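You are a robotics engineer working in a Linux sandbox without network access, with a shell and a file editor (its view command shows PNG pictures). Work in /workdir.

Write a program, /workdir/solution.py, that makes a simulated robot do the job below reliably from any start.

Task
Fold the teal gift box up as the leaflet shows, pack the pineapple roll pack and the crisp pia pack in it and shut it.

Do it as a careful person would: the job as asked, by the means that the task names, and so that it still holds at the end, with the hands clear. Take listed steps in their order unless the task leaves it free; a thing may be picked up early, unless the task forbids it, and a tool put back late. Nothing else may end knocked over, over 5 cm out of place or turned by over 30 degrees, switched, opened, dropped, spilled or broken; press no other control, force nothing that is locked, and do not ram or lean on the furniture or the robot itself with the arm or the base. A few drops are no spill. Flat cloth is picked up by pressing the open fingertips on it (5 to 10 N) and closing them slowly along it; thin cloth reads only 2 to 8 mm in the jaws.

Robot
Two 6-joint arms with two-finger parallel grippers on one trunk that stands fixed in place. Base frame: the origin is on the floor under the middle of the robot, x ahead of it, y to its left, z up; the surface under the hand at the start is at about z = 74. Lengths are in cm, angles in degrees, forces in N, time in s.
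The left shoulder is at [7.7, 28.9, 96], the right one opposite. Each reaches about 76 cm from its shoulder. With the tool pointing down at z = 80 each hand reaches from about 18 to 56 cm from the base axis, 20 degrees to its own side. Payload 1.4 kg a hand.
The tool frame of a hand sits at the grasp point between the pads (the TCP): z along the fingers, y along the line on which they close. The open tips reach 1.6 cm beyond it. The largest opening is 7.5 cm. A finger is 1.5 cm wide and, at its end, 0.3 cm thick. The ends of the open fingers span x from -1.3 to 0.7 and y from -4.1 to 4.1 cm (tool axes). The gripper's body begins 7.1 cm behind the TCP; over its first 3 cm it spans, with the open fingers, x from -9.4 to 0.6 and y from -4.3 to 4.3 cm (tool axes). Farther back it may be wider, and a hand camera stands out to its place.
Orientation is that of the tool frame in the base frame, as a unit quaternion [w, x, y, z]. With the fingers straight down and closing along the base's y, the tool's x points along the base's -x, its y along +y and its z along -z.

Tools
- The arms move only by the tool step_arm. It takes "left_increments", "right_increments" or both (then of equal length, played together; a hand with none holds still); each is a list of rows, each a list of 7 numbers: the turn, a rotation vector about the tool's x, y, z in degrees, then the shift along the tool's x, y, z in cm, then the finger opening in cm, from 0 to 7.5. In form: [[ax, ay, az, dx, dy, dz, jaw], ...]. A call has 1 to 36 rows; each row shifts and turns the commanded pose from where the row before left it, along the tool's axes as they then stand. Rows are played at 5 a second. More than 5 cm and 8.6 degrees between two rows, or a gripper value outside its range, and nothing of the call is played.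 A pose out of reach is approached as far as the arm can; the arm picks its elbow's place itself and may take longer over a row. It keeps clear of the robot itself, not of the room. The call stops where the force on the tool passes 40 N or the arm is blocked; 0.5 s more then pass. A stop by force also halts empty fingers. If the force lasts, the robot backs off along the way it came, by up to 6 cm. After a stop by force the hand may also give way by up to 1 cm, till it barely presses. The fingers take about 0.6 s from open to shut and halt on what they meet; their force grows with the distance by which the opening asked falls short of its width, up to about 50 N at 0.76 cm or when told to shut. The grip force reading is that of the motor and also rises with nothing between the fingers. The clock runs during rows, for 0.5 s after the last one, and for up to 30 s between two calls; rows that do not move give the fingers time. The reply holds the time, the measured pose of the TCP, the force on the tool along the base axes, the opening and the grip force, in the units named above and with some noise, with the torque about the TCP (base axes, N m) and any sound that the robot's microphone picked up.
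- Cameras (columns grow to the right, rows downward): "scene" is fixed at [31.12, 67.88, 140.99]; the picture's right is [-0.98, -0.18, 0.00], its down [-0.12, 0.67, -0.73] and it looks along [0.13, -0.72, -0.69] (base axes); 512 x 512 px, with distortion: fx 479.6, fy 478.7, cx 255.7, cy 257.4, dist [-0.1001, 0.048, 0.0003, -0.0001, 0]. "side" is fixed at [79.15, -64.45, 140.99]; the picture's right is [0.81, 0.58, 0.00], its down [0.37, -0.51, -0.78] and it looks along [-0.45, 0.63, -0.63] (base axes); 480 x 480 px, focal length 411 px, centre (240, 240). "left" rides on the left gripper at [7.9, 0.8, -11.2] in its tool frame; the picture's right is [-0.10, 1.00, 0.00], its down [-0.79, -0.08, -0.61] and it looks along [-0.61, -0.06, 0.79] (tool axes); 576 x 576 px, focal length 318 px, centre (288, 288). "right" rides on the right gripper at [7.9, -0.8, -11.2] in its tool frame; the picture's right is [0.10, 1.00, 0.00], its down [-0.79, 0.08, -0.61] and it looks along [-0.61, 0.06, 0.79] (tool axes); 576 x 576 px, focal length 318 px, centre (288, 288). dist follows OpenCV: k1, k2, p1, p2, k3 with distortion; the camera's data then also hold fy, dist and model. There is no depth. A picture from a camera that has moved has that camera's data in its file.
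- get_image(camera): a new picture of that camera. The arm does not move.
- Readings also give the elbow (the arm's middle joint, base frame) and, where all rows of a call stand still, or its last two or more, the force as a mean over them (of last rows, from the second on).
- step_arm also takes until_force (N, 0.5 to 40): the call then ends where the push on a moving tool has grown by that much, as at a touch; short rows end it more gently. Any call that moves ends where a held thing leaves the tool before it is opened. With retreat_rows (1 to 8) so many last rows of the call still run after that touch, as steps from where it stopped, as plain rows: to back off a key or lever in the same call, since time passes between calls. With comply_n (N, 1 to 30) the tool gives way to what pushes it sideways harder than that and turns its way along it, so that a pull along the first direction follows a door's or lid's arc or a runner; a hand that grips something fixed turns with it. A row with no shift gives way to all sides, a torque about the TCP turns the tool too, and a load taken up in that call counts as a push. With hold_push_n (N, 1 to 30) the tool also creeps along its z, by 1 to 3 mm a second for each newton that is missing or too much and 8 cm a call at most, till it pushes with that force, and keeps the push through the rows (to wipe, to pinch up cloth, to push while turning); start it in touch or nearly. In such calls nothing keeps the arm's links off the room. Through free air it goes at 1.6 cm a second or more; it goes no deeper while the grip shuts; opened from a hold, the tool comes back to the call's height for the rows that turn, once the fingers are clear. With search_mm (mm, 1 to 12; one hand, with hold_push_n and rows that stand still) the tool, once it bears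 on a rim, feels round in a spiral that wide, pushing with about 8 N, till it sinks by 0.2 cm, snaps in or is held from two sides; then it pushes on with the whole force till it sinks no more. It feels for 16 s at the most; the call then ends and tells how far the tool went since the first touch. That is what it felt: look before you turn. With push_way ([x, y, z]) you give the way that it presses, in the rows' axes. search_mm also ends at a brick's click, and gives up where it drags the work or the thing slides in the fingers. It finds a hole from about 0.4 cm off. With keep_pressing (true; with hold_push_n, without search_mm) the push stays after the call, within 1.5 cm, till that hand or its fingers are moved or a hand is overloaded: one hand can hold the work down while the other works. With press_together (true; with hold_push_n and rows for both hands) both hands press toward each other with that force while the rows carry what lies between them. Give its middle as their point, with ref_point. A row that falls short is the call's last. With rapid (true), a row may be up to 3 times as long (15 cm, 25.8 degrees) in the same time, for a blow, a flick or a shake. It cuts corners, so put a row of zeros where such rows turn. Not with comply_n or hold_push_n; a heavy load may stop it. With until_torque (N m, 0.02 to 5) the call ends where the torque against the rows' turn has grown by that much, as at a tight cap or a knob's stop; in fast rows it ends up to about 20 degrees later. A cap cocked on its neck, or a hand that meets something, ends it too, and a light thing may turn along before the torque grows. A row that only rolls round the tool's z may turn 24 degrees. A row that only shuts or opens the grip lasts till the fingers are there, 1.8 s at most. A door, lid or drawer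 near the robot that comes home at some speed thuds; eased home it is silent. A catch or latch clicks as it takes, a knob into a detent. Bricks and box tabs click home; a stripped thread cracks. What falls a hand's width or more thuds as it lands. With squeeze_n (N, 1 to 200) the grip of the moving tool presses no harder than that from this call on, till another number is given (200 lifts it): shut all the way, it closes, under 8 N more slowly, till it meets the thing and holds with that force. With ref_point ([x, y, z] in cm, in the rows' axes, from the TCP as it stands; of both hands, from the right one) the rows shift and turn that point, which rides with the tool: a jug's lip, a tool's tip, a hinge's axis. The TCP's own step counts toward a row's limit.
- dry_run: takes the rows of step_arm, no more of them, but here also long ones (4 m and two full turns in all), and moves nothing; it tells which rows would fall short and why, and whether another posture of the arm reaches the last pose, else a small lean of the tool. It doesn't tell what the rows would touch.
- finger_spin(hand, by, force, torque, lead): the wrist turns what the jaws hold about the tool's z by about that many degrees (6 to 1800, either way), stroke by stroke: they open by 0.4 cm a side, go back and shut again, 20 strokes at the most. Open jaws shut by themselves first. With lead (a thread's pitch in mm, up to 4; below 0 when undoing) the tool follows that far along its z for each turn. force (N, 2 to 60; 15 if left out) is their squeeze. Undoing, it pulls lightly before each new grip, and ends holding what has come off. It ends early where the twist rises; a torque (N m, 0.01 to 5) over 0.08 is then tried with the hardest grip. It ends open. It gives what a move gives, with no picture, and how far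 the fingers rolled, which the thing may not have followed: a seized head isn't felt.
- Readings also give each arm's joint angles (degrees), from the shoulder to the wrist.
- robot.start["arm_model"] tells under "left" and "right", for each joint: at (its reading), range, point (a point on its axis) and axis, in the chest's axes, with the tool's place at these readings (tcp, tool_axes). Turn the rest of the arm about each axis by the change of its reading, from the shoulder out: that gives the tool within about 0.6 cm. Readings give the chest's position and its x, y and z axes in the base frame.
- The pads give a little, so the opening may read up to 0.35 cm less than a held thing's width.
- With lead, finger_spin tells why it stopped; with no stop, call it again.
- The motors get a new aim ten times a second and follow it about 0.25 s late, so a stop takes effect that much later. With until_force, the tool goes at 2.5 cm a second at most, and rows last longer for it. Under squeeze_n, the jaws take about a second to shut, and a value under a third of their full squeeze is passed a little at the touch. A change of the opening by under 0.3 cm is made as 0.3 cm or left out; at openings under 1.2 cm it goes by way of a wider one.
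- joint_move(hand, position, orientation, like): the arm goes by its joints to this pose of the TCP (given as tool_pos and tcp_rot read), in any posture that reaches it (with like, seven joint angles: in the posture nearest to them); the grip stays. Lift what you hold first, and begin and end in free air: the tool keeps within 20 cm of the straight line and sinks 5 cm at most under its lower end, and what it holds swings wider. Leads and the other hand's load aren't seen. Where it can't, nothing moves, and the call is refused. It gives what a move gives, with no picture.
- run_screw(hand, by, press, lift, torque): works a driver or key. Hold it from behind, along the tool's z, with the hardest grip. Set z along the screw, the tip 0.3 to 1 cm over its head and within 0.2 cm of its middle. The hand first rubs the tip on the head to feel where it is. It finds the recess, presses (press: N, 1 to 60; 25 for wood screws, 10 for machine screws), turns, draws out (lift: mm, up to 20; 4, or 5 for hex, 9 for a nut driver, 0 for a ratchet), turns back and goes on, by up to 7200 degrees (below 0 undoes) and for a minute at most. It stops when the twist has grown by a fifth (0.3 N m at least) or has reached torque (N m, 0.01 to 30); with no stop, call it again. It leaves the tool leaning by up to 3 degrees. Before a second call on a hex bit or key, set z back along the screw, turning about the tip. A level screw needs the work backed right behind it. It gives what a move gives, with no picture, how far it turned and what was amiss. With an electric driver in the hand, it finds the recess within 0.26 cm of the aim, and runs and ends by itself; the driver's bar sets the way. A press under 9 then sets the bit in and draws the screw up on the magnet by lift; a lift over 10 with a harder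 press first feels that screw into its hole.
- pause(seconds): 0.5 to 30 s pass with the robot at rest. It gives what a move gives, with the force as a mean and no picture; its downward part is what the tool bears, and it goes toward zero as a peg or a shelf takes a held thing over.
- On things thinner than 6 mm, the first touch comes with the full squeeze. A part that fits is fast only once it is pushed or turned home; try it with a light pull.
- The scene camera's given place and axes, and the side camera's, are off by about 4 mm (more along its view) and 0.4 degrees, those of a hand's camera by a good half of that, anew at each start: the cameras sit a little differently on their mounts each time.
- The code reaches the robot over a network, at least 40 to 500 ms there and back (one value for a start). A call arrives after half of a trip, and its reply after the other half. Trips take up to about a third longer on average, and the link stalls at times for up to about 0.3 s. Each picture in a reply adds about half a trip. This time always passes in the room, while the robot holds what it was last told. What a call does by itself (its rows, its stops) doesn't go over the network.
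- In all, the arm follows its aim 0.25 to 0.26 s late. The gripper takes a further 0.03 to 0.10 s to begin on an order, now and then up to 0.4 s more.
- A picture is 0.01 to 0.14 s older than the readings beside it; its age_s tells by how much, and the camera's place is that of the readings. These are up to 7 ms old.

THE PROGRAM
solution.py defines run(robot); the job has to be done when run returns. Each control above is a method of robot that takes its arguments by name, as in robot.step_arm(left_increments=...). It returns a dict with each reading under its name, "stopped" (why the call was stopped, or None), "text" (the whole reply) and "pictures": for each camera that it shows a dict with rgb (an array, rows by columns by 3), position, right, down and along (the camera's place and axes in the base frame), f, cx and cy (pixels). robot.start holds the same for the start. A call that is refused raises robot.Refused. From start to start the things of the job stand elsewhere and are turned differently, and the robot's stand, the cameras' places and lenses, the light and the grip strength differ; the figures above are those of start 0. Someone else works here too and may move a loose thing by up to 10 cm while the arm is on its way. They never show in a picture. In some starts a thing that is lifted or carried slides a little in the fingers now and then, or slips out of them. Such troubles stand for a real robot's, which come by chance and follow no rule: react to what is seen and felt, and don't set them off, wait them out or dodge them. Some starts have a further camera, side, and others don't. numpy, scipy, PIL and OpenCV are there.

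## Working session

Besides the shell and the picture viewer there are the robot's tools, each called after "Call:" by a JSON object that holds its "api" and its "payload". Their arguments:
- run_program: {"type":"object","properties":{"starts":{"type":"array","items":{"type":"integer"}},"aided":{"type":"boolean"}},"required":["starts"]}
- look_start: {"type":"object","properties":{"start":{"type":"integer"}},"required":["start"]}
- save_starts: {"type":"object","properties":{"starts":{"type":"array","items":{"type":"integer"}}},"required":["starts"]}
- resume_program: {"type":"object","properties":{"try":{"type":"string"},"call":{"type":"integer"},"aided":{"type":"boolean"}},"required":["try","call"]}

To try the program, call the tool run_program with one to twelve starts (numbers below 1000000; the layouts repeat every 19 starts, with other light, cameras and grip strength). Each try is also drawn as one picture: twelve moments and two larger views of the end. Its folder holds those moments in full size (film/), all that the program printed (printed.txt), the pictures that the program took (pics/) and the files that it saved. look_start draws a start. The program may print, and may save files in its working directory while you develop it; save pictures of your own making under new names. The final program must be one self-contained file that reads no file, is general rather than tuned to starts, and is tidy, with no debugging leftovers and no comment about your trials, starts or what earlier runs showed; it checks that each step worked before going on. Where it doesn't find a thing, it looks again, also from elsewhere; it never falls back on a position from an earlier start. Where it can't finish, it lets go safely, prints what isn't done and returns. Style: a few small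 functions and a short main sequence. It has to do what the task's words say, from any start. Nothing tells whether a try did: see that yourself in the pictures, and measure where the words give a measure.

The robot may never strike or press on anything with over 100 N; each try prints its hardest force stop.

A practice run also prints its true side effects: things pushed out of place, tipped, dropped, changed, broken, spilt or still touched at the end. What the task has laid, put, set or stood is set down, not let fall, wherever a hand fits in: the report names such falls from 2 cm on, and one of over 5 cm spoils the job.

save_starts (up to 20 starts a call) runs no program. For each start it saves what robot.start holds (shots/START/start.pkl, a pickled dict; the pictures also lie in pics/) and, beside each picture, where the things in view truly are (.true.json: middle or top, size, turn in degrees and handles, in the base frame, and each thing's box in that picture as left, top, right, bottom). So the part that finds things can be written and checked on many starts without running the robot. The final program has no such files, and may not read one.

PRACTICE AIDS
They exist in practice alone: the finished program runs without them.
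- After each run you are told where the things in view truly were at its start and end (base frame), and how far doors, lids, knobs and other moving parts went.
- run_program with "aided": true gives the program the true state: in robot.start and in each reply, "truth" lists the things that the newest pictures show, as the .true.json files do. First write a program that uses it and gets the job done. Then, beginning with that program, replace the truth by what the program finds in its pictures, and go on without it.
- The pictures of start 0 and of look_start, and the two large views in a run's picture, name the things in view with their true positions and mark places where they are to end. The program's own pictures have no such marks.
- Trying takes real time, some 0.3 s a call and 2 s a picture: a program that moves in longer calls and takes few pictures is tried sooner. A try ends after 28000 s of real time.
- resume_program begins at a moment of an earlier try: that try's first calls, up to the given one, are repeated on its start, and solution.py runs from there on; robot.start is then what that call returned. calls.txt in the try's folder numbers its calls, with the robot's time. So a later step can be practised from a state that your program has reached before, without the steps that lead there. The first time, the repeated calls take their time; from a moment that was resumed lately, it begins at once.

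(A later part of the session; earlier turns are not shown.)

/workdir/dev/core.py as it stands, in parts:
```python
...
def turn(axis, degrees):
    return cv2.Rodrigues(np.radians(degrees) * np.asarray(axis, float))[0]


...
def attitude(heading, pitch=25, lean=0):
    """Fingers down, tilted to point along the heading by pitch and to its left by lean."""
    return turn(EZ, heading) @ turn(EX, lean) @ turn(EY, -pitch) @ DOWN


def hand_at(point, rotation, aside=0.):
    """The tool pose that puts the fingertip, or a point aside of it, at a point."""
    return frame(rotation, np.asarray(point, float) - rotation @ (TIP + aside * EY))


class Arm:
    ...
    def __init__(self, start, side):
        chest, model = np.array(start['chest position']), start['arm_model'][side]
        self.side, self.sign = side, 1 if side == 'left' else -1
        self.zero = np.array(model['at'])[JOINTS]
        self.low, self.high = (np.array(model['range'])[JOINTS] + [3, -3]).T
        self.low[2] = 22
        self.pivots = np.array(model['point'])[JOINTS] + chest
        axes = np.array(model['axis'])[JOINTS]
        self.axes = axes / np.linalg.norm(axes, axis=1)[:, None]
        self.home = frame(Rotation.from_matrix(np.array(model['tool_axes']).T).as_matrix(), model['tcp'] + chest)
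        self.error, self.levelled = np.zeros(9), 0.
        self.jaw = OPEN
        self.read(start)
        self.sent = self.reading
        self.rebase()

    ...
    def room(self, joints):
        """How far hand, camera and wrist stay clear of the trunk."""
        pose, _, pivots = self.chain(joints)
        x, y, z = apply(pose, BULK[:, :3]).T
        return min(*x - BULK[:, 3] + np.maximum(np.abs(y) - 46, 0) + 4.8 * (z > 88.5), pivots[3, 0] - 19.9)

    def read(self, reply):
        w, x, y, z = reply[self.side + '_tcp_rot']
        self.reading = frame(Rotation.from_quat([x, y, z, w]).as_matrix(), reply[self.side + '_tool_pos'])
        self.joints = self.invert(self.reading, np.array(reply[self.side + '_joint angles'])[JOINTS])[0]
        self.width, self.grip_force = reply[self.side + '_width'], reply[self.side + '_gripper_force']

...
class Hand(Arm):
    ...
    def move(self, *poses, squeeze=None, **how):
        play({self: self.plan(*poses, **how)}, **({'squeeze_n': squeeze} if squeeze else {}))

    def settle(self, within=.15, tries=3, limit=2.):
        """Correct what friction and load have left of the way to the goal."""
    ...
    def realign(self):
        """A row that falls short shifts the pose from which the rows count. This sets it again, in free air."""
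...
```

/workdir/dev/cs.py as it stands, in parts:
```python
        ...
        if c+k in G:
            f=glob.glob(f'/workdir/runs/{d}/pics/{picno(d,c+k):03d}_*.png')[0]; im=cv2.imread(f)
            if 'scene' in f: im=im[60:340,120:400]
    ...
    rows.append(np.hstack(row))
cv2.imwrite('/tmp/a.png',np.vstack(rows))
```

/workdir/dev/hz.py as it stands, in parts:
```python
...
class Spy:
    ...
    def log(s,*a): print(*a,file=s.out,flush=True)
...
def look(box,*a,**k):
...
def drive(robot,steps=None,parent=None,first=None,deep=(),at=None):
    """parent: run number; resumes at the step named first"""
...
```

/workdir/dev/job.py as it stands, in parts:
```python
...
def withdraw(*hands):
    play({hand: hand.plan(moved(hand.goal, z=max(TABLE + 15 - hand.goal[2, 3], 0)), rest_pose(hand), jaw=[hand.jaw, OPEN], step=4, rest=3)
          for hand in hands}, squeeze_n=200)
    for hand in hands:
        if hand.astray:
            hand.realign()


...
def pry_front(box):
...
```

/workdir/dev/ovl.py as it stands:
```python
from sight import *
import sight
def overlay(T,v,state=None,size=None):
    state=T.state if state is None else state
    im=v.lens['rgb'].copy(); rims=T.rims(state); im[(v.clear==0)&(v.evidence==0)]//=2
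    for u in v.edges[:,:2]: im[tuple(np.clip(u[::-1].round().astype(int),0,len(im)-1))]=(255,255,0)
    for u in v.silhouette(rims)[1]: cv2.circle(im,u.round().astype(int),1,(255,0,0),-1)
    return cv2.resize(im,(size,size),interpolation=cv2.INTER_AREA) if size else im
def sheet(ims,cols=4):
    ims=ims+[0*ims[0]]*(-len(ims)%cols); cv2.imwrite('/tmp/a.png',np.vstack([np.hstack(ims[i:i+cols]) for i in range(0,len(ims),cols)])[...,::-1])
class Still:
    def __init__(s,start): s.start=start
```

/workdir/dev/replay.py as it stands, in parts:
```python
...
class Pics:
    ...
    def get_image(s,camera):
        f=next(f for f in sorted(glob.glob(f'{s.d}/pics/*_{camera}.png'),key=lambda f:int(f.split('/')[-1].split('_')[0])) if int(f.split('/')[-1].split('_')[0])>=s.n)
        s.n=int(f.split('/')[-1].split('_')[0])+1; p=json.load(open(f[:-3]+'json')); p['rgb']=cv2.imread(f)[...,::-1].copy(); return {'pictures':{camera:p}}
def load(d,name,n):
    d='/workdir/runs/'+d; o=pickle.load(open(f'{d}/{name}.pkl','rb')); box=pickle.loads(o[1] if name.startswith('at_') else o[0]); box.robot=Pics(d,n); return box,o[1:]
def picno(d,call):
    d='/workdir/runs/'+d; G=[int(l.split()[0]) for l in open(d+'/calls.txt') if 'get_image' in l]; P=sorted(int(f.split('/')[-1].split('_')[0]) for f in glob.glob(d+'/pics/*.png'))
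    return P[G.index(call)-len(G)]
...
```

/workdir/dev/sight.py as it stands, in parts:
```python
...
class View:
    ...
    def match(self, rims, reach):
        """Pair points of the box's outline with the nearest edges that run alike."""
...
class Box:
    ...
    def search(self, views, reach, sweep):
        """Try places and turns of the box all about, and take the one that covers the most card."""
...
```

Call:
{"api": "run_program", "payload": {"starts": [187], "aided": true}}

```text
start 187: the program ran to its end; ended at 331 s after 241 calls; force stops 0; side effects: none; picture: runs/173_start187/film.png
truly, at the start (base frame, cm): teal gift box middle [29.3, 4.9, 74.1], turned -99.0 degrees; pineapple roll pack middle [49.7, 23.1, 74.9], turned 147.0 degrees; teal gift box inside top [29.7, 4.9, 74.3], turned -99.0 degrees; crisp pia pack middle [43.3, -23.2, 74.9], turned 15.0 degrees; teal gift box right wall top middle [27.1, -9.7, 74.1], turned to 0.0 degrees (shut 90.0, open 0.0); teal gift box right outer wall middle [27.6, -6.3, 74.1], turned to -0.0 degrees (shut 90.0, open 0.0); teal gift box right back ear middle [36.5, -6.9, 74.1], turned to 0.0 degrees (shut 90.0, open 0.0); teal gift box right inner wall middle [26.6, -13.0, 74.1], turned to 0.0 degrees (shut 90.0, open 0.0); teal gift box right lid wing middle [45.6, -7.1, 74.1], turned to 0.0 degrees (shut 90.0, open 0.0); teal gift box right front ear middle [19.0, -4.3, 74.1], turned to -0.0 degrees (shut 90.0, open 0.0); teal gift box back wall middle [38.2, 3.6, 74.1], turned to -0.0 degrees (shut 90.0, open 0.0); teal gift box lid middle [46.9, 2.3, 74.1], turned to -0.0 degrees (shut 90.0, open 0.0); teal gift box front wall middle [20.5, 6.3, 74.1], turned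 to 0.0 degrees (shut 90.0, open 0.0); teal gift box left back ear middle [39.6, 14.1, 74.1], turned to 0.0 degrees (shut 90.0, open 0.0); teal gift box tuck flap middle [55.2, 1.1, 74.1], turned to -0.0 degrees (shut 90.0, open 0.0); teal gift box left outer wall middle [31.0, 16.2, 74.1], turned to -0.0 degrees (shut 90.0, open 0.0)
truly, at the end (base frame, cm): teal gift box middle [34.8, -0.2, 74.2], turned -89.0 degrees; pineapple roll pack middle [37.3, 39.4, 74.9], turned 180.0 degrees; teal gift box inside top [35.2, -0.2, 74.3], turned -89.0 degrees; crisp pia pack middle [37.5, -39.7, 74.9], turned 0.0 degrees; teal gift box left inner wall middle [34.5, 17.7, 75.4], turned to 22.1 degrees (shut 90.0, open 0.0); teal gift box right inner wall middle [35.1, -18.2, 74.9], turned to 12.9 degrees (shut 90.0, open 0.0); teal gift box right wall top middle [35.0, -15.0, 74.2], turned to 0.8 degrees (shut 90.0, open 0.0); teal gift box left wall top middle [34.6, 14.6, 74.2], turned to 1.3 degrees (shut 90.0, open 0.0); teal gift box left lid wing middle [49.2, 9.5, 82.4], turned to 13.0 degrees (shut 90.0, open 0.0); teal gift box right front ear middle [26.5, -10.9, 75.5], turned to 0.6 degrees (shut 90.0, open 0.0); teal gift box right outer wall middle [35.0, -11.6, 74.2], turned to 0.0 degrees (shut 90.0, open 0.0); teal gift box left outer wall middle [34.6, 11.2, 74.2], turned to -0.0 degrees (shut 90.0, open 0.0); teal gift box right lid wing middle [49.9, -9.4, 82.0], turned to 0.0 degrees (shut 90.0, open 0.0); teal gift box left front ear middle [26.1, 10.3, 75.5], turned to 0.7 degrees (shut 90.0, open 0.0); teal gift box right back ear middle [43.1, -10.7, 76.1], turned to 0.0 degrees (shut 90.0, open 0.0); teal gift box left back ear middle [42.7,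 10.6, 76.1], turned to 0.1 degrees (shut 90.0, open 0.0)
truly, parts that move: teal gift box right wall top turns from 90 (shut) to 0 (open) degrees: 0 at the start, 0 to 11.2 on the way, 0.8 at the end; teal gift box right outer wall turns from 90 (shut) to 0 (open) degrees: -0 at the start, -0.1 to 0.6 on the way, 0 at the end; teal gift box right back ear turns from 90 (shut) to 0 (open) degrees: 0 at the start, 0 to 0 on the way, 0 at the end; teal gift box right inner wall turns from 90 (shut) to 0 (open) degrees: 0 at the start, 0 to 37.2 on the way, 12.9 at the end; teal gift box right lid wing turns from 90 (shut) to 0 (open) degrees: 0 at the start, -0.1 to 0 on the way, 0 at the end; teal gift box right front ear turns from 90 (shut) to 0 (open) degrees: -0 at the start, -0 to 0.6 on the way, 0.6 at the end; teal gift box back wall turns from 90 (shut) to 0 (open) degrees: -0 at the start, -0 to 92.9 on the way, 40.8 at the end; teal gift box lid turns from 90 (shut) to 0 (open) degrees: -0 at the start, -1 to 12 on the way, 0.5 at the end
```

```bash
cd /workdir; sed -n '/== lift_flaps/,$p' runs/173_start187/log.txt | cut -c1-150 | grep -v "lever:23[12]\|lift_back:2[78][0-9] [LR]" | head -70
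```

```text
== lift_flaps after call 103 t=122.0
  104 127.0 pry>lever:229 L at [18.2  9.2  7.4] err [-0.1 -0.1  0.2] w 7.51/0.1 F [-4.  2.  0.] gap 0.4
#105 pry>lever:230 [28.8  2.1 -2.8] d[ 0.6 -0.   0.2] q0.88
  113 136.4 pry>lever:233 L at [16.7  9.8 -0.8] err [-1.6  0.6 -1. ] w 7.47/0.1 F [-1.  2. 30.] gap 12.6
  114 139.2 pry>lever:234 L at [16.7  9.3 -0.7] err [-1.6  0.4 -1.1] w 6.25/6.1 F [-2.  5. 28.] gap 11.5
  115 142.7 pry>lever:235 L at [17.3  7.7  1.7] err [-1.  -0.4 -0.7] w 5.81/4.7 F [-4.  3. 28.] gap 10.8
  116 145.6 pry>lever:236 L at [18.3  9.2  9.5] err [-0.   0.1 -0.1] w 7.51/0.0 F [ 3. -4. -1.] gap 0.6
#117 pry>lever:237 [28.9  2.1 -2.6] d[ 0.7 -0.1  0.4] q0.88 LW=20.
  121 150.9 pry>withdraw:59 L at [ 3.9 23.1 22.8] err [-0.2  0.1 -0.2] w 7.51/0.0 F [-3. -1. -4.] gap 0.6
#126 lift>lift_back:274 [28.9  2.2 -2.5] d[0.7 0.  0.5] q0.91 LW=20
  140 187.8 lift_back>withdraw:59 L at [ 4.  22.9 23.2] err [-0.1 -0.   0.2] w 7.51/0.1 F [2. 1. 1.] gap 0.7 R at [  6.1 -27.1  22.8] err [-0.2 -0.2 -
#141 lift>lift_back:286 [29.1  2.  -3.8] d[ 0.7 -0.   0.2] q0.89 B=41 LW=25.
  145 191.8 carry>slide:301 L at [13.8 13.5  8.4] err [ 0.1 -0.1 -0.1] w 6.51/0.0 F [-5. -1.  0.] gap 0.4
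  146 194.2 carry>slide:302 L at [13.   5.4  8.4] err [-0.3 -0.1 -0.5] w 6.51/0.2 F [ 5.  1. -1.] gap 1.2
  147 195.3 carry>slide:303 L at [13.3  5.5  8.9] err [ 0.  0. -0.] w 6.51/0.1 F [ 5.  1. -1.] gap 1.3
  148 198.8 slide>clamp:67 L at [12.8  5.5  9.4] err [-0.4  0.   0.5] w 0.22/33.4 F [3. 0. 1.] gap 1.1
  149 201.1 carry>slide:305 L at [19.2  4.8  9.9] err [-0.4 -0.   0.9] w 0.22/32.9 F [-8. -0.  1.] gap 1.0
  150 202.2 carry>slide:306 L at [19.4  4.8  9.6] err [-0.2  0.   0.7] w 0.22/33.3 F [-6. -0.  4.] gap 2.2
  151 203.3 carry>slide:306 L at [19.6  4.5  9.4] err [ 0.  -0.3  0.4] w 0.22/33.1 F [-5.  1.  3.] gap 2.4
  152 205.2 carry>slide:307 L at [20.1  4.7  7.8] err [ 0.5 -0.2 -1.1] w 6.51/0.1 F [-4. -0.  0.] gap 0.8
  153 207.6 carry>slide:308 L at [19.4 12.9  7.4] err [-0.3  0.1 -0.7] w 6.51/0.1 F [ 7.  1. -2.] gap 1.2
  154 210.7 slide>withdraw:59 L at [ 3.2 23.2 23.3] err [-0.2 -0.   0.3] w 7.51/0.0 F [ 2. -1.  1.] gap 0.7
#155 carry>slide:310 [35.2 -0.3  1. ] d[ 0.6  0.  -0. ] q0.89 B=40 LW=14.
  159 215.7 pry>lever:229 R at [-8.8 -3.3  7.2] err [-0.   0.2 -0. ] w 7.47/0.0 F [-1. -3.  0.] gap 0.7
#160 pry>lever:230 [35.1 -0.1  1. ] d[0.5 0.2 0. ] q0.92 B=41. LW=15
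  165 221.6 pry>lever:233 R at [-9.4 -4.2 -0.3] err [-0.6 -0.7 -0.5] w 7.44/0.1 F [-8.  0. 30.] gap 6.8
  166 223.9 pry>lever:234 R at [-9.  -4.1  0.1] err [-0.5 -0.6 -0.3] w 6.85/4.0 F [-6.  1. 26.] gap 6.3
  167 227.4 pry>lever:235 R at [-7.4 -4.2  1.8] err [ 0.3 -0.7 -0.6] w 6.51/4.7 F [-5. -1. 25.] gap 7.5
  168 230.3 pry>lever:236 R at [-8.5 -3.3  9.6] err [0.1 0.2 0.1] w 7.51/0.1 F [3. 2. 1.] gap 0.2
#169 pry>lever:237 [35.1 -0.1  1.1] d[0.5 0.2 0.1] q0.91 F=17. B=41. LW=15
  173 233.8 pry>lever:229 R at [-8.8 -3.4  7.2] err [-0.   0.1 -0. ] w 7.51/0.1 F [ 2.  3. -0.] gap 0.4
#174 pry>lever:230 [35.1 -0.   1. ] d[0.5 0.3 0. ] q0.92 F=17. B=41. LW=15
  182 243.0 pry>lever:233 R at [-9.3 -4.2 -0.2] err [-0.5 -0.7 -0.4] w 7.44/0.1 F [-7.  0. 29.] gap 7.0
  183 245.1 pry>lever:234 R at [-8.8 -4.   0.1] err [-0.3 -0.5 -0.3] w 6.59/5.7 F [-6. -0. 26.] gap 6.4
  184 249.2 pry>lever:235 R at [-7.5 -4.2  1.6] err [ 0.2 -0.7 -0.8] w 5.62/6.5 F [-4. -1. 24.] gap 7.3
  185 252.1 pry>lever:236 R at [-8.5 -3.2  9.6] err [0.1 0.3 0.1] w 7.51/0.0 F [3. 2. 1.] gap 0.2
#186 pry>lever:237 [35.3 -0.   1.2] d[0.5 0.3 0.2] q0.91 F=27. B=40. LW=15
  190 256.8 pry>withdraw:59 R at [ -1.9 -25.1  23. ] err [-0.1 -0.1  0. ] w 7.51/0.1 F [ 1.  1. -2.] gap 1.0
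  191 260.2 pry>lever:229 R at [  1.  -17.8   7.2] err [ 0.   0.1 -0. ] w 7.51/0.1 F [-4. -2.  1.] gap 0.9
#192 pry>lever:230 [35.3 -0.1  1.2] d[0.5 0.2 0.2] q0.90 F=26. B=40. LW=15
  200 269.3 pry>lever:233 R at [ -0.1 -18.   -0.4] err [-1.1 -0.2 -0.6] w 7.47/0.1 F [-0. -1. 28.] gap 7.2
  201 271.6 pry>lever:234 R at [  0.2 -17.4  -0.1] err [-0.8  0.  -0.5] w 6.62/4.9 F [ 0. -4. 25.] gap 6.5
  202 275.4 pry>lever:235 R at [  0.3 -15.8   1.9] err [-0.7  0.8 -0.7] w 6.33/4.1 F [ 0. -3. 26.] gap 7.1
  203 278.3 pry>lever:236 R at [  1.2 -17.5   9.6] err [ 0.2  0.1 -0. ] w 7.51/0.0 F [3. 3. 0.] gap 0.3
#204 pry>lever:237 [35.4 -0.1  1.2] d[0.6 0.2 0.2] q0.91 F=26. B=40. RI=12. LW=15
  208 283.9 pry>withdraw:59 R at [ -2.1 -24.9  22.8] err [-0.2 -0.1 -0.2] w 7.51/0.1 F [-3.  1. -3.] gap 0.5
  209 287.2 pry>lever:229 L at [ 0.9 17.8  7.2] err [-0.1 -0.1  0. ] w 7.51/0.0 F [-2.  1. -0.] gap 1.0
#210 pry>lever:230 [35.3 -0.3  1.1] d[0.5 0.  0.1] q0.87 F=25. B=40. RI=12. LW=14.
  218 296.4 pry>lever:233 L at [-0.3 18.2 -0.3] err [-1.3  0.3 -0.5] w 7.47/0.0 F [-0.  1. 28.] gap 5.9
  219 298.5 pry>lever:234 L at [ 0.  17.5  0.1] err [-1.  -0.  -0.3] w 6.33/20.2 F [-1.  5. 27.] gap 5.4
  220 302.2 pry>lever:235 L at [ 0.  16.   1.9] err [-1.  -0.6 -0.6] w 6.10/3.9 F [-1.  4. 26.] gap 7.9
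  221 305.2 pry>lever:236 L at [ 1.1 17.6  9.7] err [ 0.1 -0.   0.1] w 7.51/0.1 F [ 4. -3.  0.] gap 0.2
#222 pry>lever:237 [35.3 -0.3  1. ] d[0.5 0.  0. ] q0.88 F=25. B=40. LI=11. RI=12. LW=14.
  226 309.1 pry>lever:229 L at [ 0.9 17.8  7.1] err [-0.1 -0.  -0.1] w 7.51/0.0 F [ 3. -1. -1.] gap 0.5
#227 pry>lever:230 [35.4 -0.2  1.1] d[0.6 0.1 0.1] q0.86 F=25. B=40. LI=11. RI=12. LW=14.
  233 316.1 pry>lever:233 L at [-0.2 18.2 -0.3] err [-1.2  0.3 -0.5] w 7.47/0.0 F [-0.  1. 28.] gap 6.1
  234 318.2 pry>lever:234 L at [ 0.1 17.4  0.1] err [-0.9 -0.1 -0.3] w 6.33/3.6 F [-1.  5. 26.] gap 5.5
  235 321.9 pry>lever:235 L at [ 0.1 15.9  1.9] err [-0.9 -0.7 -0.7] w 5.96/4.4 F [-3.  3. 26.] gap 7.8
  236 324.9 pry>lever:236 L at [ 0.9 17.6  9.7] err [-0.1 -0.   0.1] w 7.51/0.1 F [ 3. -3. -0.] gap 0.3
#237 pry>lever:237 [35.3 -0.2  0.9] d[ 0.5 -0.  -0.1] q0.89 F=25. B=40. LI=22. RI=12. LW=14.
  241 330.5 pry>withdraw:59 L at [-1.1 25.2 22.9] err [-0.2 -0.  -0.1] w 7.51/0.1 F [-3. -2. -1.] gap 0.4
== end after call 241 t=330.5
```

```bash
cd /workdir; cat > solution.py <<'EOF'
import sys; sys.path.insert(0,'/workdir/dev')
import hz, job
from job import *
def probe(box,L,R):
    for H in L,R: H.realign()
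    box.look({'x':34.5,'y':-.5,'yaw':0,'back':40,'left wing':12,'lid':2})
    o=Arm.order
    def order(s):
        r=s.room(s.aim+s.drag+s.trim)
        if r<0: box.robot.log('   room',round(r,2))
        return o(s)
    Arm.order=order
    ins=job.insist
    job.insist=lambda *a,**k: ins(*a,**{**k,'tries':2})
    pry_front(box)
def run(robot): hz.drive(robot,[probe],parent='173',at=155,deep=('lever:233','lever:234'))
EOF
```

```text
(no output)
```

Call:
{"api": "resume_program", "payload": {"try": "172_start187", "call": 157, "aided": true}}

```text
start 187: the program ran to its end; ended at 271 s after 57 calls; force stops 0; side effects: none; picture: runs/174_start187/film.png
truly, at the start (base frame, cm): teal gift box middle [29.3, 4.9, 74.1], turned -99.0 degrees; pineapple roll pack middle [49.7, 23.1, 74.9], turned 147.0 degrees; teal gift box inside top [29.7, 4.9, 74.3], turned -99.0 degrees; crisp pia pack middle [43.3, -23.2, 74.9], turned 15.0 degrees; teal gift box right wall top middle [27.1, -9.7, 74.1], turned to 0.0 degrees (shut 90.0, open 0.0); teal gift box right outer wall middle [27.6, -6.3, 74.1], turned to -0.0 degrees (shut 90.0, open 0.0); teal gift box right back ear middle [36.5, -6.9, 74.1], turned to 0.0 degrees (shut 90.0, open 0.0); teal gift box right inner wall middle [26.6, -13.0, 74.1], turned to 0.0 degrees (shut 90.0, open 0.0); teal gift box right lid wing middle [45.6, -7.1, 74.1], turned to 0.0 degrees (shut 90.0, open 0.0); teal gift box right front ear middle [19.0, -4.3, 74.1], turned to -0.0 degrees (shut 90.0, open 0.0); teal gift box back wall middle [38.2, 3.6, 74.1], turned to -0.0 degrees (shut 90.0, open 0.0); teal gift box lid middle [46.9, 2.3, 74.1], turned to -0.0 degrees (shut 90.0, open 0.0);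 teal gift box front wall middle [20.5, 6.3, 74.1], turned to 0.0 degrees (shut 90.0, open 0.0); teal gift box left back ear middle [39.6, 14.1, 74.1], turned to 0.0 degrees (shut 90.0, open 0.0); teal gift box tuck flap middle [55.2, 1.1, 74.1], turned to -0.0 degrees (shut 90.0, open 0.0); teal gift box left outer wall middle [31.0, 16.2, 74.1], turned to -0.0 degrees (shut 90.0, open 0.0)
truly, at the end (base frame, cm): teal gift box middle [34.6, -0.8, 74.1], turned -90.0 degrees; pineapple roll pack middle [37.2, 39.7, 74.9], turned 180.0 degrees; teal gift box inside top [35.0, -0.8, 74.3], turned -90.0 degrees; crisp pia pack middle [37.5, -39.6, 74.9], turned 0.0 degrees; teal gift box right inner wall middle [34.7, -18.9, 74.2], turned to -0.0 degrees (shut 90.0, open 0.0); teal gift box left inner wall middle [34.5, 17.3, 74.2], turned to -0.0 degrees (shut 90.0, open 0.0); teal gift box right wall top middle [34.6, -15.6, 74.2], turned to -0.0 degrees (shut 90.0, open 0.0); teal gift box left wall top middle [34.5, 14.0, 74.2], turned to -0.0 degrees (shut 90.0, open 0.0); teal gift box right lid wing middle [49.5, -10.2, 82.0], turned to 0.0 degrees (shut 90.0, open 0.0); teal gift box right outer wall middle [34.6, -12.2, 74.2], turned to 0.3 degrees (shut 90.0, open 0.0); teal gift box right front ear middle [26.1, -11.4, 75.4], turned to 0.8 degrees (shut 90.0, open 0.0); teal gift box right back ear middle [42.7, -11.3, 76.1], turned to 0.0 degrees (shut 90.0, open 0.0); teal gift box left lid wing middle [49.0, 8.7, 82.4], turned to 13.5 degrees (shut 90.0, open 0.0); teal gift box left outer wall middle [34.5, 10.6, 74.2], turned to 0.0 degrees (shut 90.0, open 0.0); teal gift box left front ear middle [26.0, 9.8, 75.4], turned to 0.3 degrees (shut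 90.0, open 0.0); teal gift box left back ear middle [42.6, 9.9, 76.1], turned to 0.1 degrees (shut 90.0, open 0.0)
truly, parts that move: teal gift box right wall top turns from 90 (shut) to 0 (open) degrees: 0 at the start, 0 to 0 on the way, -0 at the end; teal gift box right outer wall turns from 90 (shut) to 0 (open) degrees: -0 at the start, -0 to 0.7 on the way, 0.3 at the end; teal gift box right back ear turns from 90 (shut) to 0 (open) degrees: 0 at the start, 0 to 0 on the way, 0 at the end; teal gift box right inner wall turns from 90 (shut) to 0 (open) degrees: 0 at the start, 0 to 0 on the way, -0 at the end; teal gift box right lid wing turns from 90 (shut) to 0 (open) degrees: 0 at the start, 0 to 0 on the way, 0 at the end; teal gift box right front ear turns from 90 (shut) to 0 (open) degrees: -0 at the start, -0 to 1 on the way, 0.8 at the end; teal gift box back wall turns from 90 (shut) to 0 (open) degrees: -0 at the start, -0 to 93.2 on the way, 41.2 at the end; teal gift box lid turns from 90 (shut) to 0 (open) degrees: -0 at the start, -1.4 to 12.3 on the way, 0.5 at the end
```

```bash
cd /workdir; cut -c1-150 runs/174_start187/log.txt | uniq | head -70
```

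```text
== probe after call 154 t=0
#157 probe:6 [35.1 -0.8  0.2] d[0.6 0.  0.2] q0.88 B=40 LW=15.
  161 221.8 pry>lever:229 R at [-8.9 -3.3  7.3] err [-0.1  0.2  0.1] w 7.29/0.1 F [-2. -4.  1.] gap 0.8
#162 pry>lever:230 [35.  -0.6  0.3] d[0.5 0.2 0.3] q0.92 B=41. LW=15
  166 225.1 pry>lever:231 R at [-9.  -3.5  1.3] err [-0.2  0.  -0.1] w 7.29/0.1 F [1. 0. 1.] gap 0.7
  167 226.2 pry>lever:232 R at [-8.6 -3.5  1.4] err [0.2 0.  0. ] w 7.29/0.0 F [ 2.  3. -2.] gap 0.6
  168 227.3 pry>lever:232 R at [-9.1 -3.6  1.4] err [-0.3 -0.1 -0. ] w 7.29/0.0 F [ 1.  2. -1.] gap 0.6
  169 228.4 pry>lever:232 R at [-8.8 -3.6  1.4] err [ 0.  -0.1 -0. ] w 7.29/0.1 F [ 1.  3. -1.] gap 0.8
  170 231.6 pry>lever:233 R at [-9.5 -4.2 -0.2] err [-0.7 -0.7 -0.4] w 7.44/0.0 F [-9.  1. 31.] gap 6.8
      true [34.5 -0.8  0.   0. ] B=42
  175 235.1 pry>lever:234 R at [-9.  -4.   0.1] err [-0.6 -0.5 -0.3] w 6.77/6.4 F [-6.  1. 27.] gap 6.3
      true [34.5 -0.8  0.   0. ] F=3
  180 239.8 pry>lever:235 R at [-7.4 -4.1  1.8] err [ 0.3 -0.6 -0.6] w 6.44/3.6 F [-3. -1. 25.] gap 7.4
  181 242.8 pry>lever:236 R at [-8.5 -3.2  9.6] err [0.1 0.3 0.1] w 7.44/0.1 F [2. 2. 0.] gap 0.2
#182 pry>lever:237 [35.  -0.6  0.3] d[0.5 0.2 0.3] q0.91 F=17. B=41. LW=15
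  186 246.3 pry>lever:229 R at [-8.7 -3.4  7.2] err [0.1 0.1 0. ] w 7.44/0.1 F [ 3.  2. -1.] gap 0.3
#187 pry>lever:230 [35.  -0.5  0.3] d[0.5 0.3 0.3] q0.92 F=17. B=41. LW=16
  191 249.4 pry>lever:231 R at [-9.  -3.6  1.4] err [-0.2 -0.1 -0. ] w 7.44/0.1 F [ 0. -1.  1.] gap 0.6
  192 250.5 pry>lever:232 R at [-8.4 -3.4  1.5] err [0.4 0.1 0.1] w 7.44/0.1 F [-2. -2.  0.] gap 0.7
  193 251.6 pry>lever:232 R at [-9.1 -3.7  1.3] err [-0.3 -0.2 -0.1] w 7.44/0.0 F [1. 1. 1.] gap 1.2
  194 252.7 pry>lever:232 R at [-8.7 -3.6  1.5] err [ 0.1 -0.1  0.1] w 7.44/0.0 F [-2. -2.  1.] gap 0.4
  195 255.4 pry>lever:233 R at [-9.4 -4.3 -0.2] err [-0.6 -0.8 -0.4] w 7.40/0.2 F [-10.   1.  28.] gap 6.8
      true [34.5 -0.8  0.   0. ] F=17
  200 258.9 pry>lever:234 R at [-8.8 -4.1  0.2] err [-0.4 -0.6 -0.2] w 6.51/7.7 F [-6.  0. 26.] gap 6.3
      true [34.5 -0.8  0.   0. ] F=19
  205 263.6 pry>lever:235 R at [-7.4 -4.4  1.6] err [ 0.3 -0.9 -0.7] w 5.81/5.1 F [-6. -1. 24.] gap 7.2
  206 266.5 pry>lever:236 R at [-8.5 -3.3  9.5] err [ 0.1  0.2 -0.1] w 7.51/0.0 F [ 4.  3. -1.] gap 0.3
#207 pry>lever:237 [35.1 -0.5  0.4] d[0.5 0.3 0.4] q0.92 F=25. B=41. LW=15
  211 271.2 pry>withdraw:59 R at [ -1.3 -24.7  23.1] err [-0.  -0.2  0.1] w 7.51/0.1 F [-0.  0. -2.] gap 1.0
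== end after call 211 t=271.2
```

```bash
cd /workdir; cat dev/replay.py | head -20; cat > /tmp/v.py <<'EOF'
import sys; sys.path.insert(0,'/workdir/dev')
from replay import *
import json
T=[]
for d,c in ('172_start187',163),('172_start187',178),('172_start187',239),('173_start187',160):
    for k in range(4):
        f=glob.glob(f'/workdir/runs/{d}/pics/{picno(d,c+k):03d}_*.png')[0]
        if 'right' in f:
            im=cv2.resize(cv2.imread(f),(480,480)); cv2.putText(im,f'{d} {c}',(4,16),0,.55,(0,255,255),1); T.append(im)
            j=json.load(open(f[:-3]+'json')); print(d,c,j['position'],j['along'])
cv2.imwrite('/tmp/a.png',np.hstack(T))
EOF
dev/py /tmp/v.py
```

```text
"""offline: a robot that serves a run's pictures from a given picture number on"""
import pickle,json,glob,sys
from job import *
from ovl import overlay,sheet
np.set_printoptions(precision=2,suppress=True,linewidth=220)
class Pics:
    def __init__(s,d,n): s.d,s.n=d,n
    def get_image(s,camera):
        f=next(f for f in sorted(glob.glob(f'{s.d}/pics/*_{camera}.png'),key=lambda f:int(f.split('/')[-1].split('_')[0])) if int(f.split('/')[-1].split('_')[0])>=s.n)
        s.n=int(f.split('/')[-1].split('_')[0])+1; p=json.load(open(f[:-3]+'json')); p['rgb']=cv2.imread(f)[...,::-1].copy(); return {'pictures':{camera:p}}
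def load(d,name,n):
    d='/workdir/runs/'+d; o=pickle.load(open(f'{d}/{name}.pkl','rb')); box=pickle.loads(o[1] if name.startswith('at_') else o[0]); box.robot=Pics(d,n); return box,o[1:]
def picno(d,call):
    d='/workdir/runs/'+d; G=[int(l.split()[0]) for l in open(d+'/calls.txt') if 'get_image' in l]; P=sorted(int(f.split('/')[-1].split('_')[0]) for f in glob.glob(d+'/pics/*.png'))
    return P[G.index(call)-len(G)]
def at(d,call):
    box,(a,k)=load(d,f'pre{call}',picno(d,call)); return box,a,k
def crop(box,v,size=320,r=17,state=None):
    im=overlay(box,v,state); m,z=v.project(apply(box.pose,(0,0,6))); r=int(min(r*v.lens['f']/z,len(im)//2)); m=np.clip(m,r,len(im)-r).astype(int)
    return cv2.resize(im[m[1]-r:m[1]+r,m[0]-r:m[0]+r],(size,size),interpolation=cv2.INTER_AREA)
172_start187 163 [25.71, -14.21, 91.69] [-0.0198, 0.8102, -0.5858]
172_start187 178 [25.65, -14.11, 91.71] [-0.0222, 0.8107, -0.585]
172_start187 239 [25.04, -13.77, 91.76] [-0.0181, 0.8107, -0.5852]
173_start187 160 [25.91, -13.85, 91.54] [-0.0299, 0.8114, -0.5837]
```

View /tmp/a.png

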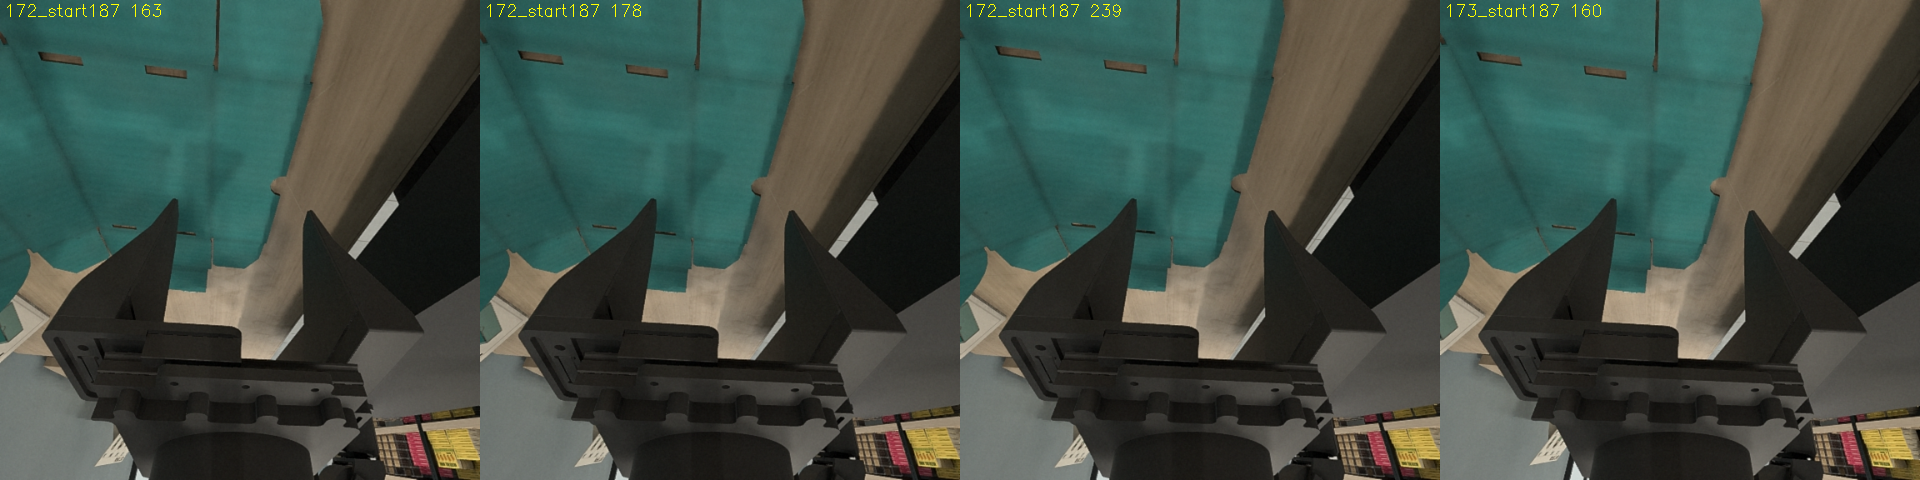

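```bash
cd /workdir; cp solution.py /tmp/probe_pry.py; cat > solution.py <<'EOF'
import sys; sys.path.insert(0,'/workdir/dev')
import hz
def run(robot):
    print(*[l for l in robot.start['text'].split('\n') if l.startswith('right')],sep='\n')
    for c in ('side','left','right'):
        try: robot.get_image(camera=c)
        except robot.Refused: pass
EOF
grep -n "'front'\|'inner'\|'wing'\|'top'" dev/model.py | head
```

```text
15:        'front': ('base', (-5.85, 0), EY, mirrored([(-10.85, .3), (-11.3, .9), (-11.85, 1), (-11.85, 8), (-5.85, 8)])),
21:                ('front ear', 'front', [(-x, y) for x, y in ear[::-1]]),
23:                ('wing', 'lid', [(12, 7.2), (12.6, 8.8), (13.5, 10), (15, 11.3), (16.8, 12.35), (20.6, 12.35), (22.7, 7.2)]),
25:                ('top', f'{side} outer', [(-5.6, 14.35), (-5.6, 15.1), (5.6, 15.1), (5.6, 14.35)]),
26:                ('inner', f'{side} top', [(-5.4, 15.1), (-5.25, 20.9), (5.25, 20.9), (5.4, 15.1)])):
```

Call:
{"api": "resume_program", "payload": {"try": "172_start187", "call": 170, "aided": true}}

```text
start 187: the program ran to its end; ended at 230 s after 3 calls; force stops 0; side effects: gift mailer is still touched; gift mailer front is still touched; picture: runs/175_start187/film.png
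truly, at the start (base frame, cm): teal gift box middle [29.3, 4.9, 74.1], turned -99.0 degrees; pineapple roll pack middle [49.7, 23.1, 74.9], turned 147.0 degrees; teal gift box inside top [29.7, 4.9, 74.3], turned -99.0 degrees; crisp pia pack middle [43.3, -23.2, 74.9], turned 15.0 degrees; teal gift box right wall top middle [27.1, -9.7, 74.1], turned to 0.0 degrees (shut 90.0, open 0.0); teal gift box right outer wall middle [27.6, -6.3, 74.1], turned to -0.0 degrees (shut 90.0, open 0.0); teal gift box right back ear middle [36.5, -6.9, 74.1], turned to 0.0 degrees (shut 90.0, open 0.0); teal gift box right inner wall middle [26.6, -13.0, 74.1], turned to 0.0 degrees (shut 90.0, open 0.0); teal gift box right lid wing middle [45.6, -7.1, 74.1], turned to 0.0 degrees (shut 90.0, open 0.0); teal gift box right front ear middle [19.0, -4.3, 74.1], turned to -0.0 degrees (shut 90.0, open 0.0); teal gift box back wall middle [38.2, 3.6, 74.1], turned to -0.0 degrees (shut 90.0, open 0.0); teal gift box lid middle [46.9, 2.3, 74.1], turned to -0.0 degrees (shut 90.0, open 0.0); teal gift box front wall middle [20.5, 6.3, 74.1], turned to 0.0 degrees (shut 90.0, open 0.0); teal gift box left back ear middle [39.6, 14.1, 74.1], turned to 0.0 degrees (shut 90.0, open 0.0); teal gift box tuck flap middle [55.2, 1.1, 74.1], turned to -0.0 degrees (shut 90.0, open 0.0); teal gift box left outer wall middle [31.0, 16.2, 74.1], turned to -0.0 degrees (shut 90.0, open 0.0)
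truly, at the end (base frame, cm): teal gift box middle [34.5, -0.8, 74.1], turned -90.0 degrees; pineapple roll pack middle [37.2, 39.7, 74.9], turned 180.0 degrees; teal gift box inside top [34.9, -0.8, 74.3], turned -90.0 degrees; crisp pia pack middle [37.5, -39.6, 74.9], turned 0.0 degrees; teal gift box front wall middle [25.6, -0.8, 74.3], turned to 2.1 degrees (shut 90.0, open 0.0); teal gift box right front ear middle [25.7, -11.4, 74.3], turned to 0.8 degrees (shut 90.0, open 0.0); teal gift box right outer wall middle [34.5, -12.2, 74.2], turned to 0.0 degrees (shut 90.0, open 0.0); teal gift box right wall top middle [34.5, -15.6, 74.2], turned to 0.0 degrees (shut 90.0, open 0.0); teal gift box left front ear middle [25.6, 9.8, 74.3], turned to 0.3 degrees (shut 90.0, open 0.0); teal gift box right inner wall middle [34.5, -18.9, 74.2], turned to 0.0 degrees (shut 90.0, open 0.0); teal gift box back wall middle [42.7, -0.7, 76.2], turned to 41.7 degrees (shut 90.0, open 0.0); teal gift box right back ear middle [42.6, -11.4, 76.1], turned to 0.0 degrees (shut 90.0, open 0.0); teal gift box left outer wall middle [34.4, 10.6, 74.2], turned to 0.0 degrees (shut 90.0, open 0.0); teal gift box left wall top middle [34.4, 14.0, 74.2], turned to -0.0 degrees (shut 90.0, open 0.0); teal gift box left back ear middle [42.5, 9.9, 76.1], turned to 0.1 degrees (shut 90.0, open 0.0); teal gift box left inner wall middle [34.4, 17.3, 74.2], turned to -0.0 degrees (shut 90.0, open 0.0)
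truly, parts that move: teal gift box right wall top turns from 90 (shut) to 0 (open) degrees: 0 at the start, 0 to 0 on the way, 0 at the end; teal gift box right outer wall turns from 90 (shut) to 0 (open) degrees: -0 at the start, -0 to -0 on the way, 0 at the end; teal gift box right back ear turns from 90 (shut) to 0 (open) degrees: 0 at the start, 0 to 0 on the way, 0 at the end; teal gift box right inner wall turns from 90 (shut) to 0 (open) degrees: 0 at the start, 0 to 0 on the way, 0 at the end; teal gift box right lid wing turns from 90 (shut) to 0 (open) degrees: 0 at the start, 0 to 0 on the way, 0 at the end; teal gift box right front ear turns from 90 (shut) to 0 (open) degrees: -0 at the start, -0 to 0.8 on the way, 0.8 at the end; teal gift box back wall turns from 90 (shut) to 0 (open) degrees: -0 at the start, -0 to 41.7 on the way, 41.7 at the end; teal gift box lid turns from 90 (shut) to 0 (open) degrees: -0 at the start, -0 to 0.6 on the way, 0.6 at the end
right_tool_pos: [25.24, -3.91, 75.99]
right_tcp_rot: [-0.081, 0.702, -0.701, -0.093]
right_contact_force: [-5.5, 0.7, 26.5]
right_wrist_torque: [-0.07, -0.9, 0.02]
right_width: 6.81
right_gripper_force: 7.5
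right_joint angles: [53.4, 28.3, 0.0, 123.6, 17.3, 80.8, -35.9]
right_elbow: [14.7, -18.4, 119.19]
right joints allow a turn about the tool's z of: [40.0, 0.0]
```

```bash
cd /workdir; cat > /tmp/v.py <<'EOF'
import sys; sys.path.insert(0,'/workdir/dev')
from replay import *
F=sorted(glob.glob('/workdir/runs/175_start187/pics/*.png'))[-2:]
G=sorted(glob.glob('/workdir/runs/174_start187/pics/*.png'))
R=[g for g in G if 'right' in g]; L=[g for g in G if 'left' in g]
print(len(R)); F+=[L[-6],R[-6]]
T=[]
for f in F:
    im=cv2.imread(f)
    im=im[150:400,170:420] if 'right' in f else im[100:400,0:300]
    T.append(cv2.resize(im,(480,480),interpolation=cv2.INTER_CUBIC))
cv2.imwrite('/tmp/a.png',np.hstack(T))
EOF
dev/py /tmp/v.py
```

```text
9
```

View /tmp/a.png

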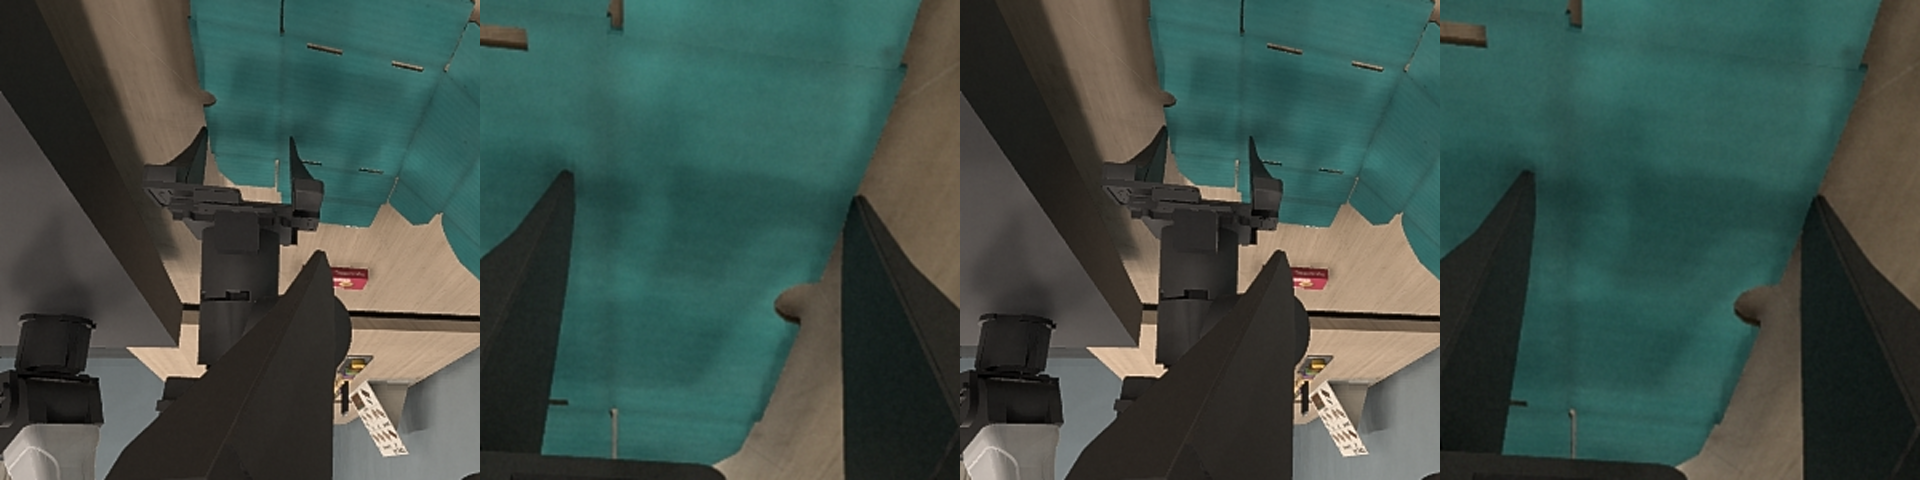

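```bash
cd /workdir; cat > dev/prying.py <<'EOF'
import hz, job
from job import *
def lever(box,hand,flap,edge,out,heading,pitch,top,dx=0,dl=0,swing=.5,first=-1.5,last=1.5,sq=(4,8),force=25,peek=False):
    side, foot = np.sign(turn(EZ, heading) @ EY @ out), np.array([*edge, CARD]) + out * (.7+dx - OPEN)
    def at(z, lift, width=OPEN):
        return box.pose @ hand_at(foot + z * EZ, attitude(heading, pitch, side * (lift+dl)), -side * width / 2)
    hand.move(at(7, first), jaw=OPEN, squeeze=200, rest=3)
    box.look()
    hand.move(at(5, first), at(1.2, first))
    hand.settle()
    hand.move(at(.1, first), at(0, first), push=[-3 * EZ, -force * EZ], step=.5)
    hand.move(at(0, last, 6.8), push=-force * EZ, jaw=0, swing=swing, squeeze=sq[0]); w=hand.width,hand.grip_force
    hand.move(at(0, top, 6.7), push=-force * EZ, swing=3, squeeze=sq[1]); w2=hand.width,hand.grip_force
    hand.move(at(.2, top, 6.6), at(2, top), at(8, top / 2), jaw=OPEN, squeeze=200, rest=3)
    box.look({flap: max(box[flap], 14)})
    print(flap,dict(dx=dx,dl=dl,swing=swing,first=first,last=last,sq=sq),w,w2,round(box[flap]))
    return box[flap]>7
def probe(front,inner=()):
    def probe(box,L,R):
        for H in L,R: H.realign()
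        box.look({'x':34.5,'y':-.5,'yaw':0,'back':40,'left wing':12,'lid':2})
        any(lever(box,R,'front',(-11.85,-3.5),-EX,90,15,38,**k) for k in front)
        withdraw(R)
        for H in R,L:
            any(lever(box,H,H.side+' inner',(1,20.9*H.sign),H.sign*EY,0,15,42,**k) for k in inner); withdraw(H)
    return [probe]
EOF
cat > solution.py <<'EOF'
import sys; sys.path.insert(0,'/workdir/dev')
import hz, prying
def run(robot): hz.drive(robot,prying.probe([dict(dx=.3,dl=2),dict(dx=.2,dl=1),dict(dx=.2,dl=.4),dict(dx=.2)],[dict(dx=.2,dl=3),dict(dx=.2,dl=2),dict(dx=.2,dl=1)]),parent='173',at=155)
EOF
python3 - <<'EOF'
import re,glob
# pry outcomes in harness logs
n=0;bad=[]
for f in sorted(glob.glob('/workdir/runs/1[0-7]*_start*/log.txt')):
    L=open(f).read().split('\n')
    for i,l in enumerate(L):
        if re.match(r'#\d+ \S*lever:\d+',l) and i>3 and ' at ' in L[i-2] and 'lever' in L[i-2] and 'lever' in L[i-3] and ' at ' in L[i-3]:
            n+=1; w=[re.search(r' w (\S+)',L[i-k]) for k in (4,3,2)]
            if all(w) and float(w[2][1].split('/')[0])<4.5: bad.append((f.split('/')[3],L[i-3].split()[3],re.search(r'at \[(.*?)\]',L[i-3])[1],[x[1] for x in w]))
print(n,len(bad))
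for b in bad[-30:]: print(*b)
EOF
```

```text
419 19
105_start2 L  1.1 17.5  0.1 ['7.34/0', '6.24/8', '1.06/0']
105_start2 L  0.3 17.5  0.  ['7.43/0', '6.45/4', '4.33/0']
105_start7 R -8.7 -4.2  0.4 ['7.42/0', '6.83/3', '0.75/0']
111_start12 L -0.2 17.5 -0.2 ['7.49/0', '6.46/7', '4.37/0']
112_start8 L -0.  17.5 -0.1 ['7.40/0', '6.43/4', '4.24/0']
112_start9 R -9.1 -3.7  0.2 ['7.44/0', '6.76/6', '0.88/0']
123_start21 L  0.7 17.7  0.1 ['7.35/0', '6.50/7', '0.00/17']
123_start32 L  0.1 17.3 -0.  ['7.37/0', '6.55/7', '3.86/0']
126_start22 L  0.1 17.6 -0.  ['7.39/0', '6.38/7', '4.20/0']
126_start29 L  0.2 17.5  0.  ['7.46/0', '6.41/7', '4.32/0']
126_start31 R -9.  -4.1  0.2 ['7.26/0', '6.33/14', '2.04/0']
134_start36 L  0.2 17.6  0.1 ['7.46/0', '6.37/7', '0.94/0']
134_start37 L  0.2 17.6  0.  ['7.47/0', '6.44/6', '4.29/0']
135_start48 R -9.1 -4.   0.1 ['7.46/0', '6.86/5', '1.17/0']
135_start48 R -9.2 -4.1  0.2 ['7.44/0', '6.71/7', '0.97/0']
150_start124 R -9.3 -4.   0.1 ['7.45/0.2', '6.41/16.0', '1.84/0.1']
150_start124 R -9.1 -3.9  0.1 ['7.45/0.0', '6.62/6.0', '2.38/0.0']
150_start133 L  0.2 17.7  0.  ['7.45/0.1', '6.38/18.2', '0.00/35.9']
168_start152 L  0.4 17.7  0.1 ['7.46/0.0', '6.53/2.3', '2.44/0.0']
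```

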